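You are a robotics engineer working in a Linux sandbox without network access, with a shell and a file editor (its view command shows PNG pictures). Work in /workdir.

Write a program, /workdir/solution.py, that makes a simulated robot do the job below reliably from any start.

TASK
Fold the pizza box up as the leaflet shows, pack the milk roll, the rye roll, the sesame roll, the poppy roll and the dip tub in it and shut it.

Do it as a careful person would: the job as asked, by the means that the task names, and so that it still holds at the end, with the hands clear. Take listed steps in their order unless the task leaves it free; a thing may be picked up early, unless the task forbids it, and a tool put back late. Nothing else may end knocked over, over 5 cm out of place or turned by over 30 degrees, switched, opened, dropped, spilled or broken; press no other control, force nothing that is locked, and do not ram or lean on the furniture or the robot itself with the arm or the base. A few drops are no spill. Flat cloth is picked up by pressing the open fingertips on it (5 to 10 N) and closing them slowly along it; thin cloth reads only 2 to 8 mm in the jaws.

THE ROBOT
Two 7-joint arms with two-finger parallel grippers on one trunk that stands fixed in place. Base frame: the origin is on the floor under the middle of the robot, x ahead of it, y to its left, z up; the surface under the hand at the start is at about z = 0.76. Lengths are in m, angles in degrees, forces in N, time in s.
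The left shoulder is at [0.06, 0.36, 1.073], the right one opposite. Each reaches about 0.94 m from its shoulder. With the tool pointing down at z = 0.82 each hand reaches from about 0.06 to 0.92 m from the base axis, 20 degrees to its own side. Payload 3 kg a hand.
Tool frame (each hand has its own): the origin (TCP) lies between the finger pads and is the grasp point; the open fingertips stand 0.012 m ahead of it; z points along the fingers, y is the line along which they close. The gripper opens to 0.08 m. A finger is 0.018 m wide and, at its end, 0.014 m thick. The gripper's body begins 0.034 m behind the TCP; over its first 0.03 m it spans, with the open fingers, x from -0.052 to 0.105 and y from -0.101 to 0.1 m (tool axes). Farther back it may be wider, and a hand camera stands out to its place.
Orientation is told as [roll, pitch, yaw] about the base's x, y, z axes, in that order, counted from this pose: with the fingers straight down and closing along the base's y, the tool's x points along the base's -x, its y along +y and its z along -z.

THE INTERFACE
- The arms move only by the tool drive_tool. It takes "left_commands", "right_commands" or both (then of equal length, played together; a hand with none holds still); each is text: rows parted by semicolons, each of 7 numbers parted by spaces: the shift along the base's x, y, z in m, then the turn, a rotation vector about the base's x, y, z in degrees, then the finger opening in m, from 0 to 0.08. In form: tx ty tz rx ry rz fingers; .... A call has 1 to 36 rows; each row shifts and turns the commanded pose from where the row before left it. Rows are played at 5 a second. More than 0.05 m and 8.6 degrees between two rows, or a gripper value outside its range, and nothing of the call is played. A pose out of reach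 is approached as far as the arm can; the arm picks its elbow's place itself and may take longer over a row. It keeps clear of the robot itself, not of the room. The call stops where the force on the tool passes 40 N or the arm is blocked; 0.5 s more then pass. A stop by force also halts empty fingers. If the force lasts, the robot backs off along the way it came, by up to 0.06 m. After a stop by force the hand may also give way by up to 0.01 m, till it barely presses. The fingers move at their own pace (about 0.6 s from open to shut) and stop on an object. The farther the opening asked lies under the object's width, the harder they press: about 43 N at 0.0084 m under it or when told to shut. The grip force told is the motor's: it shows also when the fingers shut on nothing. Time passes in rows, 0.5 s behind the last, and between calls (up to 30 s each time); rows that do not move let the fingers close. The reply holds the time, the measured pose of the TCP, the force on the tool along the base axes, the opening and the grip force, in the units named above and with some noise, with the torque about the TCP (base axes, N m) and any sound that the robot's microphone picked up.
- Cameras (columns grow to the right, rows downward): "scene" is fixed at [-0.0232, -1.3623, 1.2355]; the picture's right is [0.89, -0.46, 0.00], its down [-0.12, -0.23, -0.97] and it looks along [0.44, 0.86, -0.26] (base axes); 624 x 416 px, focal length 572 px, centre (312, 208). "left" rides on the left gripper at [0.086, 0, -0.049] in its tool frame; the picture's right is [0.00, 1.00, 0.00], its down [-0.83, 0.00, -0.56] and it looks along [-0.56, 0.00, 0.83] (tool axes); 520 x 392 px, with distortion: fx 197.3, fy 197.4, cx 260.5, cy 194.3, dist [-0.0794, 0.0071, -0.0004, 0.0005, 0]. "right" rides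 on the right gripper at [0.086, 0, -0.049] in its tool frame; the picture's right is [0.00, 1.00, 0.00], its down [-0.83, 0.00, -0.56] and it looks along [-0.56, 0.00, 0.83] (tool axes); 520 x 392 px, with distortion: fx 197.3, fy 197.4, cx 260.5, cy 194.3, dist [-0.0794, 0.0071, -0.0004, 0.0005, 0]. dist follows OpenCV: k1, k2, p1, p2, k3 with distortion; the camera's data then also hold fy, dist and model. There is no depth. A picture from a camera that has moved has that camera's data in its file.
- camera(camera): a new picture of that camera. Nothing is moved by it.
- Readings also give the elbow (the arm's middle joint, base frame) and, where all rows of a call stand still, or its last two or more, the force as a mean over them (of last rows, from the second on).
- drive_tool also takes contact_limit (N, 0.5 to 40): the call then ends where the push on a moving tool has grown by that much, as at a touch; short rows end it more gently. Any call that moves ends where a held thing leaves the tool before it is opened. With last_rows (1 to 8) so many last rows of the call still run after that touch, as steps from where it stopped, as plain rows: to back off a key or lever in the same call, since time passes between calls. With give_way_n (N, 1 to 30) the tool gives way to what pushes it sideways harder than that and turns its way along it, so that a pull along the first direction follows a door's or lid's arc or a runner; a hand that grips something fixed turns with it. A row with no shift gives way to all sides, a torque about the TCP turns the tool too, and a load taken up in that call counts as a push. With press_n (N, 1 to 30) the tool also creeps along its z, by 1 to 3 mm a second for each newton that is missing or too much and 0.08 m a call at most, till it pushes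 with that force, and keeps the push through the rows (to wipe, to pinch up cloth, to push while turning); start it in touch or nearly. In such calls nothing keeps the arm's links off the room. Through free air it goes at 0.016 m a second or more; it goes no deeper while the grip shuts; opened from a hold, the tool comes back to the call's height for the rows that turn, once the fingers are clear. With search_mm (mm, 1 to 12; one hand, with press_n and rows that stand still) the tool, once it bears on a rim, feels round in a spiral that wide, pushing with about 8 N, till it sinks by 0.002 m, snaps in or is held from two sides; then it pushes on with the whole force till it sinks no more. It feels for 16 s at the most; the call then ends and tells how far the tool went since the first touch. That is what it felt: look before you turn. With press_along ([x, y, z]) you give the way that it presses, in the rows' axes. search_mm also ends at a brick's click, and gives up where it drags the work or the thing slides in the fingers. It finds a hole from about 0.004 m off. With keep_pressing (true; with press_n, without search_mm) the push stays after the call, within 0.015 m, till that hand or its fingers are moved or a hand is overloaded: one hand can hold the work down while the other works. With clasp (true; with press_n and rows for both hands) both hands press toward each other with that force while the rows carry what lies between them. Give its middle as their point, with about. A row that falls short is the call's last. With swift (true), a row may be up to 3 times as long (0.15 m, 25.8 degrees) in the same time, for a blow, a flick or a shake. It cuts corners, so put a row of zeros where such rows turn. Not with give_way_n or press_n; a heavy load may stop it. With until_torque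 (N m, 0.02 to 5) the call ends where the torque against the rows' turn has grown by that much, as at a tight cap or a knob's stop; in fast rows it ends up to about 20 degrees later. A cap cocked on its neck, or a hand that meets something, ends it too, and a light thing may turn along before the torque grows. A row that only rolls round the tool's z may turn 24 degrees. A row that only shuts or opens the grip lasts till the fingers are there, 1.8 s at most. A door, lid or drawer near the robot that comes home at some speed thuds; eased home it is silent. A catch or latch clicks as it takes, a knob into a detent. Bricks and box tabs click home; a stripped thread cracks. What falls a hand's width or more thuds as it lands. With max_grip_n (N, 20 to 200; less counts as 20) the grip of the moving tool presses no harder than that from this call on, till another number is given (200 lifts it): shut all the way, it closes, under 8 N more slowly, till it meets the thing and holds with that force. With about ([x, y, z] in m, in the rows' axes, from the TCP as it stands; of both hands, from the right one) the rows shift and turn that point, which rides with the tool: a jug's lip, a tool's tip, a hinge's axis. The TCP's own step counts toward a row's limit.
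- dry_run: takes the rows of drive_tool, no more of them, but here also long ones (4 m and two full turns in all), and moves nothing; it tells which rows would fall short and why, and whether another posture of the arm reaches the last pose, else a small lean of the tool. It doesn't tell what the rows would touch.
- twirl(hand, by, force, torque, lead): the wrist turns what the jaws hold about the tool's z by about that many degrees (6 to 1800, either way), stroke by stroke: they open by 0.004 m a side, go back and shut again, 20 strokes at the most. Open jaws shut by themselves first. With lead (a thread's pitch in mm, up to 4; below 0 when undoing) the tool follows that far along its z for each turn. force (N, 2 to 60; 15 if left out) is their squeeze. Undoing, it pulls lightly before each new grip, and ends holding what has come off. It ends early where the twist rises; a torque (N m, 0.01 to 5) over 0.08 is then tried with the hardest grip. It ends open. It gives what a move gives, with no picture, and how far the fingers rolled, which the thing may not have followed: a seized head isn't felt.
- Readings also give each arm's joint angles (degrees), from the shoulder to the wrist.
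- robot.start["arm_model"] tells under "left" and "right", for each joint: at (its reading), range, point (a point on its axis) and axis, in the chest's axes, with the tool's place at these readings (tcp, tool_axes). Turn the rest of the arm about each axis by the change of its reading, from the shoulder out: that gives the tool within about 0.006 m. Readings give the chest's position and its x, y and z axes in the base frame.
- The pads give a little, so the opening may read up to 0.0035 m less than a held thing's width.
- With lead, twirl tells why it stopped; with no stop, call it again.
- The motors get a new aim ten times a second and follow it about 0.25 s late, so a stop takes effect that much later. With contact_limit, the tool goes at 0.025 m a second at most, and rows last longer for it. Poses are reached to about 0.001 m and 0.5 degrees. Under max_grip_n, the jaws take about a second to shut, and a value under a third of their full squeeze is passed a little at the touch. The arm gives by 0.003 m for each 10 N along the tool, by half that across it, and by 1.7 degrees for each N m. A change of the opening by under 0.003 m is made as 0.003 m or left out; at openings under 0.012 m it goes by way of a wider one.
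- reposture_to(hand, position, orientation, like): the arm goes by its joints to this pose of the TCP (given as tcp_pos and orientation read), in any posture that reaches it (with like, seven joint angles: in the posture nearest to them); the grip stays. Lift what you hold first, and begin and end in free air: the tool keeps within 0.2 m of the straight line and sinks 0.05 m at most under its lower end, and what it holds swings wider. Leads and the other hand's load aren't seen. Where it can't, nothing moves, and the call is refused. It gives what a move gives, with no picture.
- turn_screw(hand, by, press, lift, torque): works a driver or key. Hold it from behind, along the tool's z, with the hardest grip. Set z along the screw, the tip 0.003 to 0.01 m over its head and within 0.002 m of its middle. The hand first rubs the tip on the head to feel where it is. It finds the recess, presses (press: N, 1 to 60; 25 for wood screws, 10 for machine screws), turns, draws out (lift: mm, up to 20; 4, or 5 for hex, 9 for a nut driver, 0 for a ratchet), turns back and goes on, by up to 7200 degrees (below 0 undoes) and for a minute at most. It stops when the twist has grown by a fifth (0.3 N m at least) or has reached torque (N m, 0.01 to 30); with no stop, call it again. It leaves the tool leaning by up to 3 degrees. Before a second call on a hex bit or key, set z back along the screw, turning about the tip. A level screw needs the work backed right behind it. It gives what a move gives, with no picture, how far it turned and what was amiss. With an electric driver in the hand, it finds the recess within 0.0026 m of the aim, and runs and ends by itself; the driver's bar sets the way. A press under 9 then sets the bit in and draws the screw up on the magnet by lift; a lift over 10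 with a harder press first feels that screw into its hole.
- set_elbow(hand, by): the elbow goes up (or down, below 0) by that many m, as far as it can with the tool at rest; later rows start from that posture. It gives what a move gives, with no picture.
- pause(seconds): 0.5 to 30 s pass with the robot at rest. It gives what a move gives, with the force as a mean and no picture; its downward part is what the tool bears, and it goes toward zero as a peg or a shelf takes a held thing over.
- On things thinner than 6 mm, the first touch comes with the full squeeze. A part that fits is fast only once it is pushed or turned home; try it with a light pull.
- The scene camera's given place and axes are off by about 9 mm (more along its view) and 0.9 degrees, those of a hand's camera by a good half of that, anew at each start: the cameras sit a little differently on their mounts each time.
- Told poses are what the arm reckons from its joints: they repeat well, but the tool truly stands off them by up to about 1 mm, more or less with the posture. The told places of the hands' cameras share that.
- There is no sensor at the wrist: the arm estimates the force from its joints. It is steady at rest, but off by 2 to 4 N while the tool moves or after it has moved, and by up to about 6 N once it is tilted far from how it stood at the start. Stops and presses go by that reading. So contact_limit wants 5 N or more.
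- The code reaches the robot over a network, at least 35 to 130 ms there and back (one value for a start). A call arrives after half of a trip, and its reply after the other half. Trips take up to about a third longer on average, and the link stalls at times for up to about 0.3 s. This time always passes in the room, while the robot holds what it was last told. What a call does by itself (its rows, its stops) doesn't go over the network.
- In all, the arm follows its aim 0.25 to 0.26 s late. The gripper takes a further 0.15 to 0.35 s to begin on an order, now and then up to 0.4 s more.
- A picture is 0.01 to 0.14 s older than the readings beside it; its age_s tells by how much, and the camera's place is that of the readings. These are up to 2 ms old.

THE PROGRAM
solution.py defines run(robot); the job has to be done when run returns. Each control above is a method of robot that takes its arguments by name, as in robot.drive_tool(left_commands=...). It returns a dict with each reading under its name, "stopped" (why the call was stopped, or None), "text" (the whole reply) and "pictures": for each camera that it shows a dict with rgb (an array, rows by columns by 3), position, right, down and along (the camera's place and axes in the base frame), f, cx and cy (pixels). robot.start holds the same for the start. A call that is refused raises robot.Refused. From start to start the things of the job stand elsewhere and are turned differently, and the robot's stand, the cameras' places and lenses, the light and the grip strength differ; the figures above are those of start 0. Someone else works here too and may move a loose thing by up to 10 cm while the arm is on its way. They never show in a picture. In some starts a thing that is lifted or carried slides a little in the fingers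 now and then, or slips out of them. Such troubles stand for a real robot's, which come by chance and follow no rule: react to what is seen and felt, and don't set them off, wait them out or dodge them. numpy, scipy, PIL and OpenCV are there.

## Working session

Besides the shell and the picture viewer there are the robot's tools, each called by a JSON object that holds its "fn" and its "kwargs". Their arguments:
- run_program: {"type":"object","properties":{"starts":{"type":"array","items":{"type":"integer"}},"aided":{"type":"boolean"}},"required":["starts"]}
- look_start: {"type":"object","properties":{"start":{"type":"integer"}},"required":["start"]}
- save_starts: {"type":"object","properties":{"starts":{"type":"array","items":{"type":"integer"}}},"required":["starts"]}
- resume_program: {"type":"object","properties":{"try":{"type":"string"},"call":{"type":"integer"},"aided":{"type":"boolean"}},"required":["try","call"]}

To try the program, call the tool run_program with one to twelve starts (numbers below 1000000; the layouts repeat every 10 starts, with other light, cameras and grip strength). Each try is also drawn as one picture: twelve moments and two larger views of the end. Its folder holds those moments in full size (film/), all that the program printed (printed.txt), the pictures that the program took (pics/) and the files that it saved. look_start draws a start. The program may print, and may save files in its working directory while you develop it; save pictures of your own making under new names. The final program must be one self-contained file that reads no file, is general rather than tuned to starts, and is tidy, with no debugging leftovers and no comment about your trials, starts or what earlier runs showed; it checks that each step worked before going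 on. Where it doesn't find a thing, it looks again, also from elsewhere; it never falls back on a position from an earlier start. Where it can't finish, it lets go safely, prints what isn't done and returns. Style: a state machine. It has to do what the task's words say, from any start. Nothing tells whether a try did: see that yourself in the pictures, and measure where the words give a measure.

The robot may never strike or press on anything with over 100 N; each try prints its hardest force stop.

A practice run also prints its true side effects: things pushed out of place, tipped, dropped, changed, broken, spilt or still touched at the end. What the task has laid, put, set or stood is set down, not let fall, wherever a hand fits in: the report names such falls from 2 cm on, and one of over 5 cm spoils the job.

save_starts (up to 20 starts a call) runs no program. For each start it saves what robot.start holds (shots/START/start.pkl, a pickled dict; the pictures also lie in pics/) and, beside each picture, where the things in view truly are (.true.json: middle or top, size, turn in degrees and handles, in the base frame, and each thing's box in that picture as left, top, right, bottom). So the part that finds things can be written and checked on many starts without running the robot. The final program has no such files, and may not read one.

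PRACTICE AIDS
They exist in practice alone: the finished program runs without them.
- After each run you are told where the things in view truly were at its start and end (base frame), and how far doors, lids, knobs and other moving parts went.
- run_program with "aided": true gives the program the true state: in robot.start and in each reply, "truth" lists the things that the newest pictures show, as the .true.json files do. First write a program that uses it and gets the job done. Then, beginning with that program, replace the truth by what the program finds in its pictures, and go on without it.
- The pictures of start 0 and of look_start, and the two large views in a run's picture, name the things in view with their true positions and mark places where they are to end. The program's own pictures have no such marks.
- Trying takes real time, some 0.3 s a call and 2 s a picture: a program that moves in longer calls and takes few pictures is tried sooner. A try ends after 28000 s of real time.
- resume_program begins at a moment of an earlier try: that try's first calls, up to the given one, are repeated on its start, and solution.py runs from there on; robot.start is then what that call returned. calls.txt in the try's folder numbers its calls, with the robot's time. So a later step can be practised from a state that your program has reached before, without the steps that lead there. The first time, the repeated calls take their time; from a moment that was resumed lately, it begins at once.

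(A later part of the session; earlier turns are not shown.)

```bash
cd /workdir; cat mk.sh; for f in dev/lib1.py dev/model.py; do echo "=== $f"; cat $f; done
```

```text
#!/bin/bash
cd /workdir; cat dev/lib1.py dev/model.py dev/steps*.py dev/${1:-r2}.py > solution.py; python -c "import solution"
=== dev/lib1.py
import pickle
import numpy as np, cv2
from scipy.spatial.transform import Rotation as Rot

L, R_ = 'left', 'right'
R0 = np.diag([-1.0, 1.0, -1.0])
V = lambda *a: np.array(a, float)
sin = lambda a: np.sin(np.radians(a))
cos = lambda a: np.cos(np.radians(a))
def rpy(r, p, y): return Rot.from_euler('xyz', [r, p, y], degrees=True).as_matrix() @ R0
def rot(axis, deg):
    a = np.array(axis, float); return Rot.from_rotvec(a / np.linalg.norm(a) * np.radians(deg)).as_matrix()

class Frame:
    def __init__(s, x, y, th, z=0.76): s.o = V(x, y, z); s.th = th; s.M = rot((0, 0, 1), th)
    def p(s, v): return s.o + s.M @ np.array(v, float)
    def inv(s, p): return s.M.T @ (np.array(p) - s.o)
    def __repr__(s): return '(%.4f, %.4f, %.1f)' % (s.o[0], s.o[1], s.th)
    def pose(s, at, yaw, lx=0, ly=0, w=None, on=(0, 0, 0)):
        """the point `on` (tool axes, from the middle of the fingertips) lies at `at`; the hand's top leans lx toward +x, ly toward +y"""
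        yaw_ = s.th + yaw
        lean = s.M @ rot((1, 0, 0), -ly) @ rot((0, 1, 0), lx) @ s.M.T
        R = lean @ rpy(0, 0, yaw_)
        return Pose(s.p(at) - R @ (V(*on) + V(0, 0, 0.012)), lean, yaw_, w)

class Pose:
    def __init__(s, p, lean, yaw, w): s.p, s.lean, s.yaw, s.w = np.array(p, float), lean, yaw, w
    @property
    def R(s): return s.lean @ rpy(0, 0, s.yaw)
    def moved(s, d, w=None): return Pose(s.p + np.array(d), s.lean, s.yaw, s.w if w is None else w)
    def toward(s, o, t):
        rv = Rot.from_matrix(o.lean @ s.lean.T).as_rotvec()
        return Pose(s.p + (o.p - s.p) * t, Rot.from_rotvec(rv * t).as_matrix() @ s.lean, s.yaw + (o.yaw - s.yaw) * t, o.w)

class Bot:
    def __init__(s, robot):
        s.r = robot; s.last = robot.start if 'left_tcp_pos' in robot.start else robot.pause(seconds=0.5)
        s.cmd = {}
        for h in (L, R_):
            w = min(0.08, s.last[h + '_gripper_width'])
            s.cmd[h] = s.measured(h, 0.0 if w < 0.002 else w)
    def measured(s, h, w=None):
        R = rpy(*s.last[h + '_orientation']); z = -R[:, 2]; ax = np.cross((0, 0, 1), z); n = np.linalg.norm(ax)
        lean = rot(ax, np.degrees(np.arctan2(n, z[2]))) if n > 1e-9 else np.eye(3)
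        Q = lean.T @ R @ R0; yaw = np.degrees(np.arctan2(Q[1, 0], Q[0, 0]))
        mid = -90 if h == L else 80
        return Pose(s.last[h + '_tcp_pos'], lean, (yaw - mid + 180) % 360 - 180 + mid, s.cmd[h].w if w is None else w)
    def sync(s, h): s.cmd[h] = s.measured(h)
    def force(s, h): return np.array(s.last[h + '_contact_force'])
    def move(s, ways, step=0.04, turn=8, quiet=False, **kw):
        """ways: list of {hand: Pose}"""
        hands = sorted({h for way in ways for h in way}); rows = {h: [] for h in hands}
        for way in ways:
            a = {h: s.cmd[h] for h in hands}; b = {h: way.get(h, a[h]) for h in hands}; n = 1
            for h in hands:
                if b[h].w is None: b[h] = b[h].moved(0, a[h].w)
                ang = abs(b[h].yaw - a[h].yaw) + np.degrees(Rot.from_matrix(b[h].lean @ a[h].lean.T).magnitude())
                n = max(n, int(np.ceil(max(np.linalg.norm(b[h].p - a[h].p) / step, ang / turn) - 1e-6)))
            for h in hands:
                for i in range(1, n + 1):
                    q = a[h].toward(b[h], i / n); c = s.cmd[h]
                    rows[h].append([*(q.p - c.p), *Rot.from_matrix(q.R @ c.R.T).as_rotvec(degrees=True), q.w]); s.cmd[h] = q
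        for i in range(0, len(rows[hands[0]]), 36):
            s.last = s.r.drive_tool(**{h + '_commands': '; '.join(' '.join('%.5f' % x for x in r) for r in v[i:i + 36]) for h, v in rows.items()}, **kw)
            if s.last['stopped']:
                if 'contact_limit' not in kw: print('STOPPED', s.last['stopped'][:130])
                for h in hands: s.sync(h)
                return False
            if 'out of reach' in s.last['text']: raise RuntimeError([l[:300] for l in s.last['text'].split('\n') if 'out of reach' in l])
        for h in hands:
            e = np.linalg.norm(s.measured(h).p - s.cmd[h].p)
            if e > 0.008 and not quiet and 'press_n' not in kw: print('OFF', h, round(e * 1000), s.last[h + '_joint angles'], s.force(h), [l[:200] for l in s.last['text'].split('\n') if 'short' in l or 'clear' in l or 'reach' in l])
        for l in s.last['text'].split('\n'):
            if 'ound' in l or 'hear' in l: print('SOUND', l[:150])
        return True
    def go(s, h, *poses, **kw): return s.move([{h: q} for q in poses], **kw)
    def up(s, h, z, w=None):
        c = s.cmd[h]; return c.moved((0, 0, max(0, z - c.p[2])), w)
    def over(s, h, pose, z=0.88, **kw):
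        """travel at height z to above the pose, and come down to it"""
        top = pose.moved((0, 0, max(0, z - pose.p[2])))
        return s.go(h, s.up(h, z), top, pose, **kw)
    def press(s, h, n, way=(0, 0, -1), k=3500.0, limit=0.03):
        """push on along `way` till the force is about n; the push stays"""
        way = np.array(way, float); gone = 0.0
        for _ in range(8):
            f = -s.force(h) @ way
            if f > n - 2 or gone >= limit: break
            d = min((n - f) / k, 0.005); gone += d
            if not s.go(h, s.cmd[h].moved(way * d), step=0.003, quiet=True): break
        return -s.force(h) @ way
    def hold(s, h, pose, n=24):
        s.over(h, pose.moved((0, 0, 0.012))); s.go(h, pose.moved((0, 0, -0.003)), step=0.004, quiet=True); s.press(h, n, limit=0.012)
    def tidy(s, h, pose):
        """to the pose by the joints, in the plain posture with the elbow up"""
        m = 1 if h == L else -1; az = -m * np.degrees(np.arctan2(pose.p[1] - m * 0.36, pose.p[0] - 0.06))
        e = Rot.from_matrix(pose.R @ R0).as_euler('xyz', degrees=True)
        s.last = s.r.reposture_to(hand=h, position=[float(x) for x in pose.p], orientation=[float(x) for x in e], like=[float(x) for x in (az - 15, 20, 15, 130, 0, 40, az + m * pose.yaw)])
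        s.sync(h); print('tidy', h, s.last[h + '_joint angles'], s.last['stopped'], np.round(s.cmd[h].p - pose.p, 4), round(s.cmd[h].yaw - pose.yaw, 1))
    def release(s, h, dz=0.02):
        s.go(h, s.cmd[h].moved((0, 0, dz + 0.008)), step=0.01, quiet=True); s.sync(h)

def truth(r): return {t['name'].replace('pizza box ', ''): t for t in r.get('truth', [])}
PIV = {'right side': (-.0915, 0), 'left side': (.0915, 0), 'front wall': (0, .0965), 'back wall': (0, -.0965)}
def look(b, tag='', cams=('scene',)):
    T = {}
    for c in cams: T.update(truth(b.r.camera(camera=c)))
    t = T['pizza box']; th = (t['yaw'] % 360) - 180
    A = [(0, 0)] + [PIV[k] for k in PIV if k in T]; B = [t['centre'][:2]] + [T[k]['pivot'][:2] for k in PIV if k in T]
    A, B = np.array(A, float), np.array(B); a, c = A - A.mean(0), B - B.mean(0)
    if len(A) > 2: th = 0.4 * th + 0.6 * np.degrees(np.arctan2((a[:, 0] * c[:, 1] - a[:, 1] * c[:, 0]).sum(), (a * c).sum()))
    o = B.mean(0) - rot((0, 0, 1), th)[:2, :2] @ A.mean(0); F = Frame(o[0], o[1], th)
    b.ang = {**getattr(b, 'ang', {}), **{k: t['now'] for k, t in T.items() if 'now' in t}}
    short = lambda k: ''.join(x[0] for x in k.split()) if ' ' in k else k
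    print(tag, 't%.0f' % b.last['time_s'], F, 'tilt', t['tilt'], ' '.join('%s=%.0f' % (short(k), t['now']) for k, t in T.items() if 'now' in t and abs(t['now']) > 1.5), 'FL', np.round(b.force(L)).astype(int), 'FR', np.round(b.force(R_)).astype(int))
    return F
def joints(b): print('  J', b.last['left_joint angles'], b.last['right_joint angles'])
=== dev/model.py

# panel: parent, hinge point (along, across the parent), direction away from the hinge, outline (away from, along the hinge)
def _sym(*pts): return list(pts) + [(u, -v) for u, v in pts[::-1]]
CARD = 0.003
PANELS = {}
for s, side in ((-1, 'right'), (1, 'left')):
    PANELS[side + ' side'] = ('base', (0, s * 0.0915), (0, s), _sym((0, 0.093), (0.053, 0.093)))
    for e, end in ((1, 'front'), (-1, 'back')):
        g = -s * e
        PANELS[f'{side} {end} ear'] = (side + ' side', (0, g * 0.093), (0, g), [(u, -g * v) for u, v in ((0, 0.002), (0.058, 0.002), (0.058, 0.040), (0.046, 0.0515), (0, 0.0515))])
PANELS['front wall'] = ('base', (0.0965, 0), (1, 0), _sym((0, 0.089), (0.054, 0.089)))
PANELS['wall top'] = ('front wall', (0.054, 0), (1, 0), _sym((0, 0.089), (0.007, 0.089)))
PANELS['inner wall'] = ('wall top', (0.007, 0), (1, 0), _sym((0, 0.089), (0.0525, 0.089)))
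PANELS['back wall'] = ('base', (-0.0965, 0), (-1, 0), _sym((0, 0.089), (0.053, 0.089)))
PANELS['lid'] = ('back wall', (0.053, 0), (1, 0), _sym((0, 0.088), (0.1835, 0.088)))
PANELS['lid flap'] = ('lid', (0.1835, 0), (1, 0), _sym((0, 0.086), (0.046, 0.072)))
for s, side in ((-1, 'right'), (1, 'left')):
    PANELS[side + ' lid wing'] = ('lid', (0, -s * 0.088), (0, -s), [(u, s * v) for u, v in ((0, 0.004), (0.02, 0.013), (0.036, 0.034), (0.045, 0.065), (0.045, 0.165), (0, 0.18))])

class Panel:
    """o: hinge point; u: away from the hinge; v: along the hinge; n: normal of the inner face"""
    def __init__(s, o, u, v, n, outline): s.o, s.u, s.v, s.n, s.outline = o, u, v, n, np.array(outline, float)
    def at(s, u, v=0, n=0): return s.o + u * s.u + v * s.v + n * s.n
    def covers(s, X):
        q = np.stack([(X - s.o) @ s.u, (X - s.o) @ s.v], -1); a = s.outline; d = np.roll(a, -1, 0) - a
        c = d[:, 0] * (q[:, None, 1] - a[:, 1]) - d[:, 1] * (q[:, None, 0] - a[:, 0])
        return (c >= 0).all(1) | (c <= 0).all(1)
def panels(ang):
    P = {'base': Panel(V(0, 0, CARD / 2), V(0, 1, 0), V(1, 0, 0), V(0, 0, 1), _sym((-0.0965, 0.0915), (0.0965, 0.0915)))}
    for k, (parent, (a, c), (du, dv), outline) in PANELS.items():
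        q = P[parent]; t = ang.get(k, 0.0); u = du * q.u + dv * q.v; v = du * q.v - dv * q.u
        P[k] = Panel(q.at(a, c), cos(t) * u + sin(t) * q.n, v, cos(t) * q.n - sin(t) * u, outline)
    return P
def finger_points(w=0.0, sides=(-1, 1)):
    """points on the fingers' surface, in tool axes from the middle of the fingertips"""
    out = []
    for d in np.linspace(0, 0.046, 47):
        x = np.interp(d, (0, 0.046), (0.009, 0.0105)); y = np.interp(d, (0, 0.036), (0.014, 0.0264))
        for g in sides:
            out += [(a * x, g * (w / 2 + c * y), -d) for a, c in ((-1, 0), (0, 0), (1, 0), (-1, .5), (1, .5), (-1, 1), (-.5, 1), (0, 1), (.5, 1), (1, 1))]
    return np.array(out)
SHUT = finger_points()
def against(F, panel, at, yaw, lx=0, ly=0, gap=0.0, w=0.0, pts=SHUT, way=None):
    """fingertips at `at`, moved along `way` (the panel's outward normal) till the fingers just touch its outer face"""
    way = -panel.n if way is None else np.array(way, float)
    R = Frame(0, 0, 0).pose((0, 0, 0), yaw, lx, ly).R; X = at + pts @ R.T
    t = ((X - panel.o) @ panel.n + CARD / 2) / -(way @ panel.n); inside = panel.covers(X + t[:, None] * way)
    return F.pose(at + ((t[inside] if inside.any() else t).max() + gap) * way, yaw, lx, ly, w)
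def beside(F, panel, u, v, out, dip, yaw, lx=0, ly=0, gap=0.0, w=0.0, pts=SHUT):
    """fingertips `dip` under the panel's free edge at (u, v), moved along `out` till the fingers just touch it"""
    E = panel.at(u, v, -CARD / 2); at = E - V(0, 0, dip); out = np.array(out, float)
    X = at + pts @ Frame(0, 0, 0).pose((0, 0, 0), yaw, lx, ly).R.T; X = X[X[:, 2] < E[2] + 0.0005]
    slope = (panel.u @ out) / max(panel.u[2], 0.05)
    t = ((E - X) @ out - (E[2] - X[:, 2]).clip(0) * slope).max()
    return F.pose(at + (t + gap) * out, yaw, lx, ly, w)
```

```bash
cd /workdir; for f in dev/steps1.py dev/steps2.py ; do echo "=== $f"; cat $f; done
```

```text
=== dev/steps1.py

HX, WALL = 0.0915, 0.053
ALL = ('scene', L, R_)
def under(F, y, hinge_x, length, a, lean=45, up=0.014):
    """left finger, leaning toward the robot, under a panel that rises from hinge_x toward -x"""
    d = V(-cos(a), 0, sin(a)); n = V(-sin(a), 0, -cos(a))
    edge = V(hinge_x, y, 0.0015) + length * d + 0.0015 * n
    at = edge - up * (V(-sin(lean), 0, cos(lean)) if a < 90 - lean else d)
    return F.pose(at, -180, lx=-lean, w=0.0, on=(0.009, 0, 0))
def place(b, F, edge):
    W = Frame(edge + 0.052, F.o[1], 0)
    b.move([{L: Frame(0.42, 0.12, 0).pose((0, 0, 0.25), -180, w=0.0), R_: F.pose((0.165, -0.075, 0.2), 180, w=0.08)}])
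    b.go(R_, F.pose((0.165, -0.075, 0.01), 180)); b.go(R_, F.pose((0.165, -0.075, 0.001), 180), step=0.003)
    b.go(R_, F.pose((0.1535, -0.075, 0.001), 180), W.pose((0.1535, -0.075, 0.001), 180), step=0.006)
    b.go(R_, W.pose((0.16, -0.075, 0.002), 180), W.pose((0.16, -0.075, 0.03), 180), step=0.01)
    return look(b, 'placed')
def tilt(b, F):
    b.hold(R_, F.pose((HX + 0.028, -0.035, 0.003), 180, lx=8, w=0.08))
    u = lambda a: under(F, 0.06, HX, 2 * HX + WALL, a)
    b.over(L, u(0).moved(F.M @ V(-0.025, 0, 0))); b.go(L, u(0).moved(F.M @ V(-0.004, 0, 0)), step=0.01)
    b.go(L, *[u(a) for a in np.linspace(0, 62, 16)]); look(b, 'tilted')
    b.go(L, *[u(a) for a in np.linspace(62, 30, 6)])
    b.release(R_); b.go(R_, b.cmd[R_].moved(F.M @ V(0.02, 0, 0.05)))
    b.go(L, *[u(a) for a in np.linspace(30, 0, 12)], u(0).moved(F.M @ V(-0.005, 0, 0)))
    return look(b, 'down')
def side(b, F, h, name, a0, n=29):
    s = -1 if h == L else 1
    def at(a, gap=0.0):
        p = panels({name: a})[name]
        lean = np.interp(a, (90, 140), (45, 25)) if h == L else 20
        if h == R_ and a < 90: return against(F, p, p.at(WALL, 0.06) - V(0, 0, 0.013), 180, lx=lean, gap=gap, way=(1, 0, 0))
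        return against(F, p, p.at(np.interp(a, (90, 140), (0.04, 0.047)), 0.06), s * 180, lx=s * lean, gap=gap)
    b.go(h, at(a0).moved(F.M @ V(s * 0.015, 0, 0.02))); b.go(h, at(a0).moved(F.M @ V(s * 0.015, 0, 0)), step=0.01)
    b.go(h, *[at(a) for a in np.linspace(a0, 146, 26)])
    b.press(h, n, F.M @ V(-s * sin(20), 0, -cos(20))); look(b, name + ' pressed'); joints(b)
    b.go(h, *[at(a) for a in np.linspace(146, 68, 10)], quiet=True); b.go(h, b.up(h, 0.88))
def sides(b, F):
    b.hold(R_, F.pose((0.005, -0.1, 0.003), 180, w=0.08))
    side(b, F, L, 'right side', 0)
    b.go(L, F.pose((-0.1, 0.17, 0.14), -180, w=0.08))
    b.release(R_); b.go(R_, b.up(R_, 0.88), F.pose((0.175, -0.06, 0.11), 180, lx=20, w=0.0))
    F = look(b, 'near done')
    b.hold(L, F.pose((-0.005, 0.1, 0.003), 0, w=0.08))
    side(b, F, R_, 'left side', b.ang['left side'])
    return look(b, 'far done')
def ear(b, F, h, s, e, yaw1, top=160):
    """yaw1: the hand's yaw when the ear lies flat on the side"""
    name = ('right' if s < 0 else 'left') + ' side'; a = b.ang[name]
    C = V(s * (HX + 0.035 * cos(a)), e * 0.093, 0.022); xi, eta = V(-s, 0, 0), V(0, e, 0)
    def at(c, gap=0.0, open_=0.0):
        r = np.interp(c, (0, 120), (0.038, 0.045)); k = -cos(c / 2) * xi + sin(c / 2) * eta
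        w = 2 * (r * cos(c / 2) + 0.0015 * sin(c / 2)); t = r * sin(c / 2) - 0.0015 * cos(c / 2)
        return F.pose(C - k * (t - 0.009 - gap), yaw1 - s * e * (90 - c / 2), w=min(0.08, w + open_))
    b.over(h, at(-30, 0.012))
    b.go(h, *[at(c) for c in np.linspace(-30, top, 26)], at(top), at(top)); look(b, 'ear over', ('scene', h))
    b.go(h, *[at(c, 0, 0.008) for c in np.linspace(top, 80, 8)], at(75, 0.005, 0.02), at(75, 0.005, 0.02)); b.go(h, b.up(h, 0.88)); look(b, 'ear rel', ('scene', h))
def ears(b, F):
    ear(b, F, R_, 1, -1, 90); ear(b, F, R_, -1, -1, 90)
    b.release(L); b.go(L, b.up(L, 0.88), F.pose((-0.05, 0.17, 0.12), -90, w=0.0))
    F = look(b, 'back ears')
    b.hold(R_, F.pose((0, -0.112, 0.003), 180, w=0.08))
    ear(b, F, L, 1, 1, -90); ear(b, F, L, -1, 1, -90)
    return look(b, 'front ears', ALL)
=== dev/steps2.py

def nudge(b, F, h, s, y):
    p = lambda d: F.pose((s * (HX + CARD / 2 + 0.009 + d), y, 0.04), -180 if h == L else 180, w=0.0)
    b.over(h, p(0.016)); b.go(h, p(-0.003), p(0.006), step=0.004); b.go(h, b.up(h, 0.88))
def front_up(b, F, top=90):
    def at(a, gap=0.0):
        p = panels({'front wall': a, 'wall top': 0.06 * a, 'inner wall': 0.05 * a})['inner wall']
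        return against(F, p, p.at(0.02, -0.075), -180, lx=-45, gap=gap)
    b.over(L, at(0, 0.005).moved(F.M @ V(-0.035, 0, 0))); b.go(L, at(0, 0.003), step=0.01)
    b.go(L, *[at(a) for a in np.linspace(0, top, 20)]); look(b, 'front top', ('scene', L))
    b.go(L, *[at(a) for a in np.linspace(top, 28, 10)]); b.go(L, b.cmd[L].moved(F.M @ V(-0.04, 0, 0.0)), b.up(L, 0.95).moved(F.M @ V(-0.04, 0, 0.0)))
    return look(b, 'front rel', ALL)
def roll(b, F, a0, X=0.0, W=0.04):
    def corner(pt, y, ly=0, w=W):
        """the corner of the inner finger's tip that lies y from its pad, at pt"""
        return F.pose(pt, -180, ly=ly, w=w, on=(0, w / 2 + y, 0))
    def chain(a, f): return panels({'front wall': a, 'wall top': 0.52 * f, 'inner wall': 0.48 * f})['inner wall']
    def rise(a, f, gap=0.0):
        p = chain(a, f); ly = np.interp(a + f, (60, 120), (22, 0))
        q = Frame(0, 0, 0, 0).pose(p.at(0.0525, X) - V(0, 0, np.interp(a, (30, 90), (0.02, 0.009))), -180, ly=ly, on=(0, W / 2 + 0.014, 0))
        return against(F, p, q.p + q.R @ V(0, 0, 0.012), -180, ly=ly, gap=gap, w=W, pts=finger_points(W, (1,)), way=(0, 1, 0))
    b.over(L, rise(a0, 0, 0.015), z=0.92)
    b.go(L, *[rise(a, 0.12 * (a - a0)) for a in np.linspace(a0, 90, 14)])
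    over = lambda a, f: corner(chain(a, f).at(0.044, X, -CARD / 2), 0.014)
    down = lambda a, f: corner(chain(a, f).at(0.030, X, -CARD / 2), 0.0)
    b.go(L, rise(90, 14), rise(90, 22), *[over(90, f) for f in np.linspace(30, 60, 6)], *[over(a, f) for a, f in np.linspace((90, 60), (88, 90), 6)], *[down(88, f) for f in np.linspace(90, 112, 5)]); look(b, 'f112', ALL)
    jaws = lambda w, z, y=None: F.pose((X, 0.099 - w / 2 if y is None else y, z), -180, w=w)
    b.go(L, b.cmd[L].moved((0, 0, -0.022)), jaws(0.033, 0.0285), jaws(0.033, 0.0285), jaws(0.033, 0.016), step=0.003)
    b.go(L, jaws(0.026, 0.016), jaws(0.026, 0.016), jaws(0.02, 0.016), jaws(0.02, 0.016), *[jaws(0.0, 0.016, y) for y in (0.090, 0.092, 0.093, 0.093)])
    look(b, 'shut w %.4f' % b.last['left_gripper_width'], ALL)
    seat(b, F)
    b.go(L, b.up(L, 0.92)); return look(b, 'away', ALL)
def seat(b, F):
    rock = lambda ly, w=0.0: F.pose((0, 0.093, 0.036), -180, ly=ly, w=w, on=(0, 0, -0.02))
    for k in range(3):
        b.go(L, rock(10), rock(10), turn=3); look(b, 'lean 10', (L,))
        for ly in (5, 2, 0, -3, -6):
            b.go(L, rock(ly), turn=0.7); done = 'click' in b.last['text']; look(b, 'lean %d' % ly, (L,))
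            if done: break
        b.go(L, rock(0, 0.016), rock(0, 0.016), rock(0, 0.016)); look(b, 'opened', (L,))
        b.go(L, rock(0, 0.016).moved((0, 0, -0.005)), step=0.003); done |= 'click' in b.last['text']; b.press(L, 20, limit=0.01); look(b, 'pressed', (L,))
        b.go(L, rock(0, 0.016))
        if done: break
        b.go(L, rock(0), rock(0), rock(0))
```

```bash
cd /workdir; for f in dev/steps3.py dev/steps4.py dev/r2.py ; do echo "=== $f"; cat $f; done
```

```text
=== dev/steps3.py

LID = -0.1495
def pose_of(p, R, near, w=None):
    z = -R[:, 2]; ax = np.cross((0, 0, 1), z); n = np.linalg.norm(ax)
    lean = rot(ax, np.degrees(np.arctan2(n, z[2]))) if n > 1e-9 else np.eye(3)
    Q = lean.T @ R @ R0; yaw = np.degrees(np.arctan2(Q[1, 0], Q[0, 0]))
    return Pose(p, lean, (yaw - near + 180) % 360 - 180 + near, w)
def pinch(F, panel, u, v, back, camera, near, w, out=0.0):
    """TCP on the panel at (u, v); the hand's back and its camera point along these directions of the panel's plane"""
    back, camera = F.M @ back, F.M @ camera
    return pose_of(F.p(panel.at(u, v)) + out * back, np.stack([camera, np.cross(-back, camera), -back], 1), near, w)
def repose(b, h, pose, like):
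    e = Rot.from_matrix(pose.R @ R0).as_euler('xyz', degrees=True)
    b.last = b.r.reposture_to(hand=h, position=[float(x) for x in pose.p], orientation=[float(x) for x in e], like=[float(x) for x in like])
    b.cmd[h] = pose_of(b.last[h + '_tcp_pos'], rpy(*b.last[h + '_orientation']), pose.yaw, b.cmd[h].w)
GY = 0.045
LEAN = 25
def side_pose(F, h, w, dz=0.0): return F.pose((HX, GY, 0.031 + dz), 90, ly=LEAN, w=w) if h == R_ else F.pose((-HX, GY, 0.022 + dz), 90, w=w)
def grip_side(b, F, h, z=0.88):
    q = lambda w: side_pose(F, h, w)
    b.over(h, q(0.03), z=z); b.go(h, q(0.0), q(0.0), q(0.0)); print('grip', b.last[h + '_gripper_width'])
def let_go(b, h, z=0.88):
    q = b.cmd[h].moved(0, 0.03); b.go(h, q, q, q, b.up(h, z, 0.03))
def carry(b, F, G, h=R_):
    def at(t):
        k = min(1, 1.5 * t) if G.o[0] > F.o[0] else max(0, 1.5 * t - 0.5)
        return side_pose(Frame(*(F.o + k * (G.o - F.o))[:2], F.th + t * (G.th - F.th)), h, 0.0, 0.0005)
    b.go(h, *[at(t) for t in np.linspace(0, 1, 25)], side_pose(G, h, 0.0, -0.0005))
WK, WV, LOW = 0, 0.14, 26
def wing_pose(F, h, back, lid, a, w=0.0, out=0.0):
    s = 1 if h == R_ else -1; name = ('left' if s > 0 else 'right') + ' lid wing'
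    P = panels({'back wall': back, 'lid': lid, name: a}); p = P[name]; t = P['lid'].u
    return pinch(F, p, 0.033, WV * np.sign(p.v @ t), cos(WK) * p.u + sin(WK) * t, cos(WK) * t - sin(WK) * p.u, 0, w, out)
def wing_turn(b, F, h, back, lid, top=110):
    q = lambda a, w=0.0, out=0.0: wing_pose(F, h, np.interp(a, (58, top), (back, LOW)), lid, a, w, out)
    b.go(h, *[q(a) for a in np.linspace(0, top, 17)]); look(b, 'wing top', ('scene', h))
    b.go(h, *[q(a) for a in np.linspace(top, 58, 9)], q(58, 0.03), q(58, 0.03), q(58, 0.03), q(58, 0.03, 0.05)); look(b, 'wing rel', ('scene', h))
FK = 65
def flap_pose(F, back, lid, a, w=0.0, out=0.0):
    p = panels({'back wall': back, 'lid': lid, 'lid flap': a})['lid flap']; t = V(-1, 0, 0)
    return pinch(F, p, 0.036, 0.064 * (p.v @ t), cos(FK) * p.u + sin(FK) * t, sin(FK) * p.u - cos(FK) * t, 0, w, out)
REST = 26
def lid_up(b, F):
    q = lambda back, a, w=0.0, out=0.0: wing_pose(F, L, back, 0, a, w, out)
    b.go(L, b.up(L, 0.98, 0.045)); repose(b, L, q(0, 25, 0.045, 0.04).moved((0, 0, 0.17)), LIKE['raise']); joints(b)
    b.go(L, q(0, 25, 0.045, 0.04).moved((0, 0, -0.008))); b.go(L, q(0, 25, 0.045).moved((0, 0, -0.008)), step=0.01); look(b, 'at wing', ('scene', L))
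    b.go(L, *[q(0, 25)] * 4); look(b, 'pinched %.4f' % b.last['left_gripper_width'], ('scene', L))
    b.go(L, *[q(a, 18) for a in np.linspace(0, 92, 20)]); look(b, 'lid up', ALL); joints(b)
    b.go(L, *[q(a, 8) for a in np.linspace(92, REST, 10)], *[q(REST, 8, 0.04)] * 3, q(REST, 8, 0.04, 0.07)); look(b, 'lid rel', ALL)
def flap(b, F, top=100):
    q = lambda a, w=0.0, out=0.0: flap_pose(F, REST, 0, a, w, out)
    b.go(L, q(0, 0.07, 0.09)); joints(b)
    b.go(L, q(0, 0.07), step=0.02); look(b, 'at flap', ('scene', L)); b.go(L, *[q(0)] * 3)
    b.go(L, *[q(a) for a in np.linspace(0, top, 15)]); look(b, 'flap top', ALL); joints(b)
    b.go(L, *[q(a) for a in np.linspace(top, 50, 8)], *[q(50, 0.03)] * 3, q(50, 0.03, 0.09)); look(b, 'flap rel', ALL)
def wing(b, F, h):
    q = lambda a, w=0.0, out=0.0: wing_pose(F, h, REST, 0, a, w, out)
    if h == R_: repose(b, h, q(0, 0.07, 0.07).moved((0, 0, 0.03)), LIKE['wing'])
    b.go(h, q(0, 0.07, 0.05)); joints(b)
    b.go(h, q(0, 0.07), step=0.02); look(b, 'at wing', ('scene', h)); b.go(h, *[q(0)] * 3)
    wing_turn(b, F, h, REST, 0); joints(b)
LIKE = {'out': [-35, 55, 45, 95, -45, 85, 35], 'raise': [22, 5, 20, 145, 120, 47, -65], 'wing': [-20, 15, -20, 148, 60, 98, -32]}
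def lid_steps(b, F, edge, y):
    P1, P2, P3 = Frame(min(edge + 0.24, 0.65), y, -90), Frame(0.67, y, -105), Frame(0.60, y, -90)
    repose(b, R_, side_pose(F, R_, 0.03, 0.1), LIKE['out']); grip_side(b, F, R_); carry(b, F, P1); look(b, 'P1')
    lid_up(b, P1)
    b.move([{R_: side_pose(P2, R_, 0.0), L: flap_pose(P2, REST, 0, 0, 0.07, 0.11)}], step=0.02); flap(b, P2)
    b.move([{R_: side_pose(P3, R_, 0.0), L: wing_pose(P3, L, REST, 0, 0, 0.07, 0.09)}], step=0.02); wing(b, P3, L)
    b.go(L, b.cmd[L].moved((0, 0.05, 0.03)))
    let_go(b, R_, 0.95); b.go(R_, b.cmd[R_].moved((0, -0.15, 0.03)))
    grip_side(b, P3, L, 0.95); wing(b, P3, R_)
    return P3
=== dev/steps4.py

SPOTS = [(0, -0.004, 90), (-0.03, 0.052, 90), (-0.054, -0.034, 0), (0.03, -0.06, 90), (0.054, 0.026, 0)]
def squeeze_to(b, h, pose, n=2.5):
    for w in np.arange(0.0585, 0.035, -0.0031):
        q = pose.moved(0, w); b.go(h, q, q)
        if b.last[h + '_finger_force'] > n: break
    print('  grip ask %.4f is %.4f f %.1f' % (w, b.last[h + '_gripper_width'], b.last[h + '_finger_force'])); return w
def pack(b, F):
    W = Frame(0, 0, 0); b.go(L, W.pose((0.52, F.o[1] + 0.3, 0.16), 0, w=0.068))
    T = truth(b.r.camera(camera=L))
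    for name, (x, y, yaw) in zip(('dip tub', 'poppy roll', 'rye roll', 'sesame roll', 'milk roll'), (SPOTS[i] for i in (0, 4, 3, 1, 2))):
        c = T[name]['centre']; floor = 0.0 if name == 'dip tub' else 0.008
        q = W.pose((c[0], c[1], floor + 0.011), 0 if name == 'dip tub' else -45, w=0.068)
        b.over(L, q, z=0.85); w = squeeze_to(b, L, q)
        p = F.pose((x, y, 0.0145), yaw, w=w)
        b.go(L, b.up(L, 0.772 + 0.078), p.moved((0, 0, 0.0635)), step=0.025); b.go(L, p, step=0.012); f = b.last['left_finger_force']
        w = max(0.058, w + 0.008); b.go(L, *[p.moved(0, w)] * 3, p.moved((0, 0, 0.06), w))
        t = truth(b.r.camera(camera=L)).get(name); print(name, f, t and np.round(F.inv(t['centre']), 3))
CU, CV, CL = 0.032, 0.125, 32
LIKE['push', L] = [20, 10, 25, 135, 60, 30, -105]; LIKE['push', R_] = [-10, 0, 5, 145, 45, 65, -125]
def wing_push(F, h, back, lid, a, gap=0.0):
    s = 1 if h == R_ else -1; name = ('left' if s > 0 else 'right') + ' lid wing'
    P = panels({'back wall': back, 'lid': lid, name: a}); p = P[name]
    at = p.at(CU, CV * np.sign(p.v @ P['lid'].u), -CARD / 2) + V(s * gap, 0, 0)
    return F.pose(at, 180 if h == R_ else 0, lx=s * CL, ly=np.interp(back + lid, (25, 100), (22, 0)), w=0.0, on=(-0.009, 0, 0))
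PATH = np.array([(26, -1), (68, 4), (80, 16), (88, 36), (90, 55), (90, 70)], float)
def along(path, step=5):
    t = path.sum(1); return [(np.interp(x, t, path[:, 0]), np.interp(x, t, path[:, 1])) for x in np.linspace(t[0], t[-1], int(np.ceil(abs(t[-1] - t[0]) / step)) + 1)]
def lower(b, F, A=94):
    both = lambda *a: {h: wing_push(F, h, *a) for h in (L, R_)}
    for h in (L, R_): repose(b, h, wing_push(F, h, *PATH[0], 56, 0.03).moved((0, 0, 0.06)), LIKE['push', h])
    b.move([both(*PATH[0], 56, 0.02)]); b.move([both(*PATH[0], a) for a in np.linspace(56, A, 8)]); look(b, 'squeezed', ALL)
    for i in range(len(PATH) - 1):
        b.move([both(*q, A) for q in along(PATH[i:i + 2])]); look(b, 'at %s' % PATH[i + 1], ALL)
    b.move([both(*PATH[-1], 90, 0.01)], step=0.003); look(b, 'let go', ALL)
    b.r.pause(seconds=5); look(b, 'later', ALL)
=== dev/r2.py

def run(robot):
    b = Bot(robot); F = Frame(0.599, -0.1495, -90); W = Frame(0, 0, 0)
    b.go(R_, b.cmd[R_].moved((0, -0.1, 0.03))); repose(b, R_, W.pose((0.45, -0.5, 0.25), 0, w=0.03), [10, 0, 0, 135, 0, 45, 10])
    G = Frame(0.55, -0.1, -90); b.go(L, side_pose(G, L, 0.0), step=0.015); let_go(b, L, 0.88)
    pack(b, G); look(b, 'packed', ALL)
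    q = lambda F, w: side_pose(F, L, w, 0.014); F = Frame(0.62, -0.15, -90)
    b.over(L, q(G, 0.02)); b.go(L, *[q(G, 0)] * 3); b.go(L, q(F, 0), step=0.01); let_go(b, L, 0.95); look(b, 'moved', ALL)
    b.go(L, b.cmd[L].moved((0, 0.1, 0), 0.0))
    lower(b, F)
```

View /workdir/runs/042_start7/film.png

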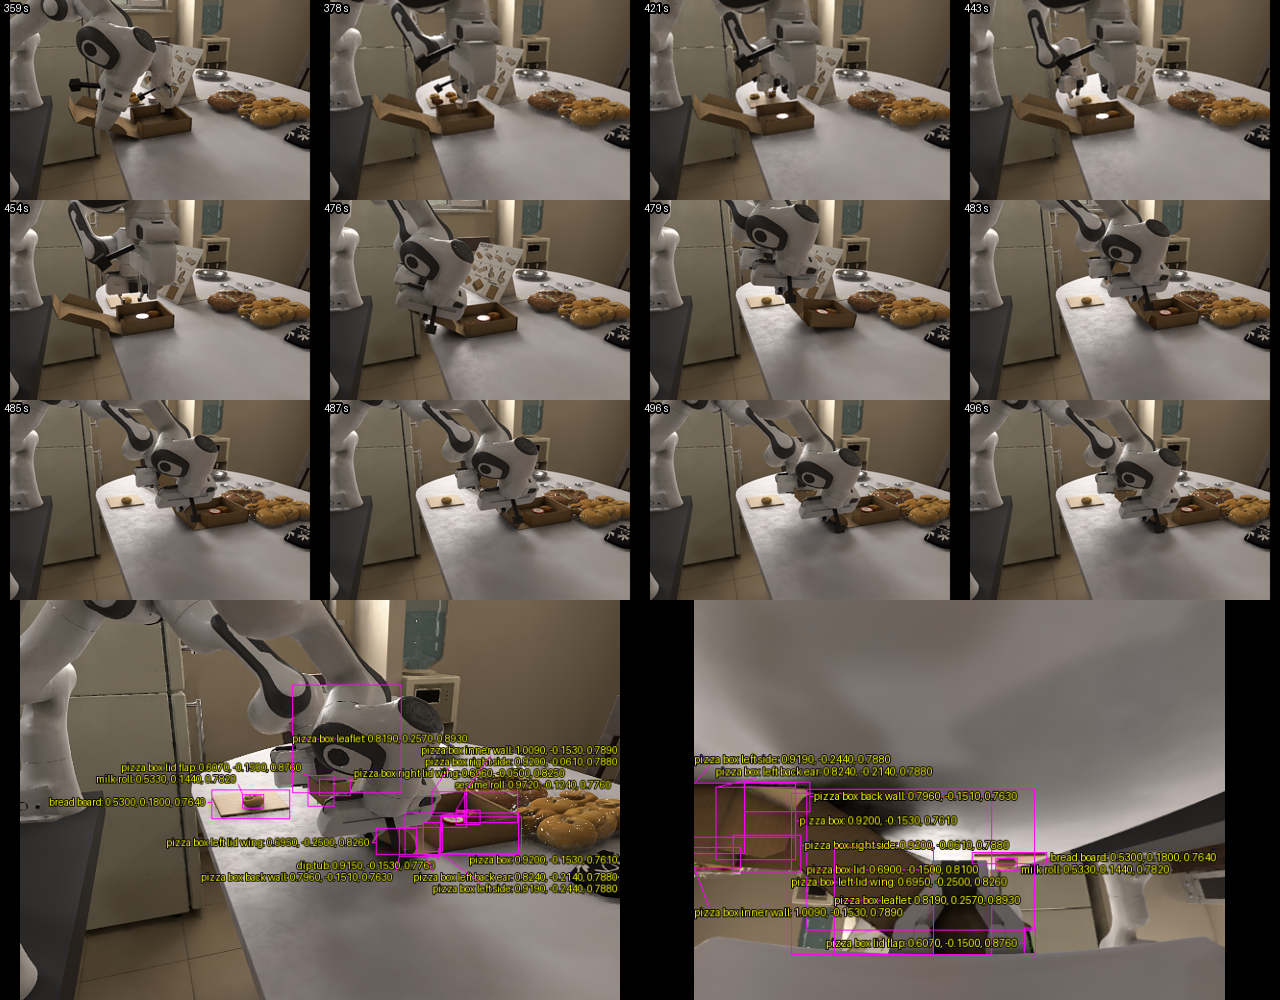

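```bash
cd /workdir; cat runs/042_start7/printed.txt | tail -25; cat cat.py; python cat.py 042 366_scene 367_left 368_right 374_scene 375_left 376_right 378_scene 379_left 380_right
```

```text
  grip ask 0.0492 is 0.0518 f 19.6
dip tub 19.5 [-0.001 -0.005  0.016]
STOPPED stopped in row 2 (left hand): the held thing left the tool; the commanded pose is now the measured one
  grip ask 0.0461 is 0.0462 f 3.9
poppy roll 3.6 [0.055 0.026 0.016]
  grip ask 0.0492 is 0.0500 f 5.6
rye roll 5.2 [ 0.03  -0.058  0.016]
STOPPED stopped in row 2 (left hand): the held thing left the tool; the commanded pose is now the measured one
STOPPED stopped in row 2 (left hand): the held thing left the tool; the commanded pose is now the measured one
  grip ask 0.0430 is 0.0429 f 3.6
sesame roll 3.2 [-0.031  0.051  0.016]
  grip ask 0.0368 is 0.0370 f 0.2
milk roll 0.1 [-0.244 -0.017  0.022]
packed t453 (0.5486, -0.1004, -89.8) tilt 0 rs=90 rbe=89 bw=26 wt=87 lbe=86 iw=92 fw=90 ls=90 rlw=56 FL [-1  0  1] FR [-1  0 -1]
moved t464 (0.6186, -0.1506, -89.8) tilt 0 rs=90 wt=87 iw=92 fw=90 rbe=89 ls=90 bw=26 lbe=86 rlw=56 llw=56 rfe=90 FL [0 0 0] FR [ 0  0 -1]
squeezed t476 (0.6236, -0.1484, -89.8) tilt 0 rlw=64 llw=64 rbe=89 lbe=86 bw=35 rs=90 ls=90 lf=50 wt=87 FL [-1  8  0] FR [-2 -5 -1]
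at [68.  4.] t479 (0.6994, -0.1513, -90.8) tilt 10 llw=64 rlw=65 lf=50 lbe=87 rbe=89 bw=46 ls=90 rs=90 wt=87 FL [-3  5 -1] FR [-4 -2 -2]
at [80. 16.] t481 (0.7664, -0.1513, -90.8) tilt 10 llw=64 rlw=64 lf=50 lbe=87 rbe=89 bw=45 ls=90 rs=90 FL [-3  5  0] FR [-2 -1 -1]
at [88. 36.] t483 (0.8126, -0.1519, -90.9) tilt 0 llw=65 rlw=67 lid=11 lf=50 lbe=88 rbe=89 bw=51 ls=90 rs=90 FL [-4  5  5] FR [-2 -1  3]
at [90. 55.] t485 (0.8584, -0.1527, -91.0) tilt 0 llw=64 rlw=66 lid=62 lf=50 lbe=87 rbe=89 ls=90 rs=90 FL [-2  2  3] FR [-3  0  2]
STOPPED stopped in row 4 (right hand): the force on the tool passed its limit at 40 N (the readings are from after the stop); the commande
at [90. 70.] t487 (0.8766, -0.1523, -90.2) tilt 0 llw=63 rlw=65 lid=58 lf=49 lbe=86 rbe=88 ls=90 rs=90 wt=87 FL [0 3 4] FR [-3  1  1]
let go t490 (0.9196, -0.1526, -90.2) tilt 0 llw=52 rlw=51 lid=27 lf=49 lbe=86 rbe=88 bw=3 ls=90 rs=90 iw=92 FL [-1  0  2] FR [-1  2  0]
later t490 (0.9196, -0.1528, -90.6) tilt 0 llw=52 rlw=51 lid=26 lf=49 lbe=86 rbe=88 bw=3 ls=90 rs=90 iw=92 FL [-1  0  2] FR [-1  2  0]
import sys,glob,cv2,numpy as np
# cat.py RUN name[:x0,y0,x1,y1] ... -> tmp/v.png
d=sorted(glob.glob('/workdir/runs/%s*'%sys.argv[1]))[-1]; ims=[]
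for a in sys.argv[2:]:
    n,*c=a.split(':'); f=(glob.glob(d+'/pics/'+n+'*.png')+glob.glob(d+'/'+n+'*.png'))[0]; im=cv2.imread(f)
    if c: x0,y0,x1,y1=map(int,c[0].split(',')); im=im[y0:y1,x0:x1]
    ims.append(cv2.resize(im,None,fx=392/im.shape[0],fy=392/im.shape[0],interpolation=cv2.INTER_CUBIC)[:392])
rows=[np.hstack(ims[i:i+3]) for i in range(0,len(ims),3)]; W=max(r.shape[1] for r in rows)
cv2.imwrite('/workdir/tmp/v.png',np.vstack([np.pad(r,((0,0),(0,W-r.shape[1]),(0,0))) for r in rows]))
```

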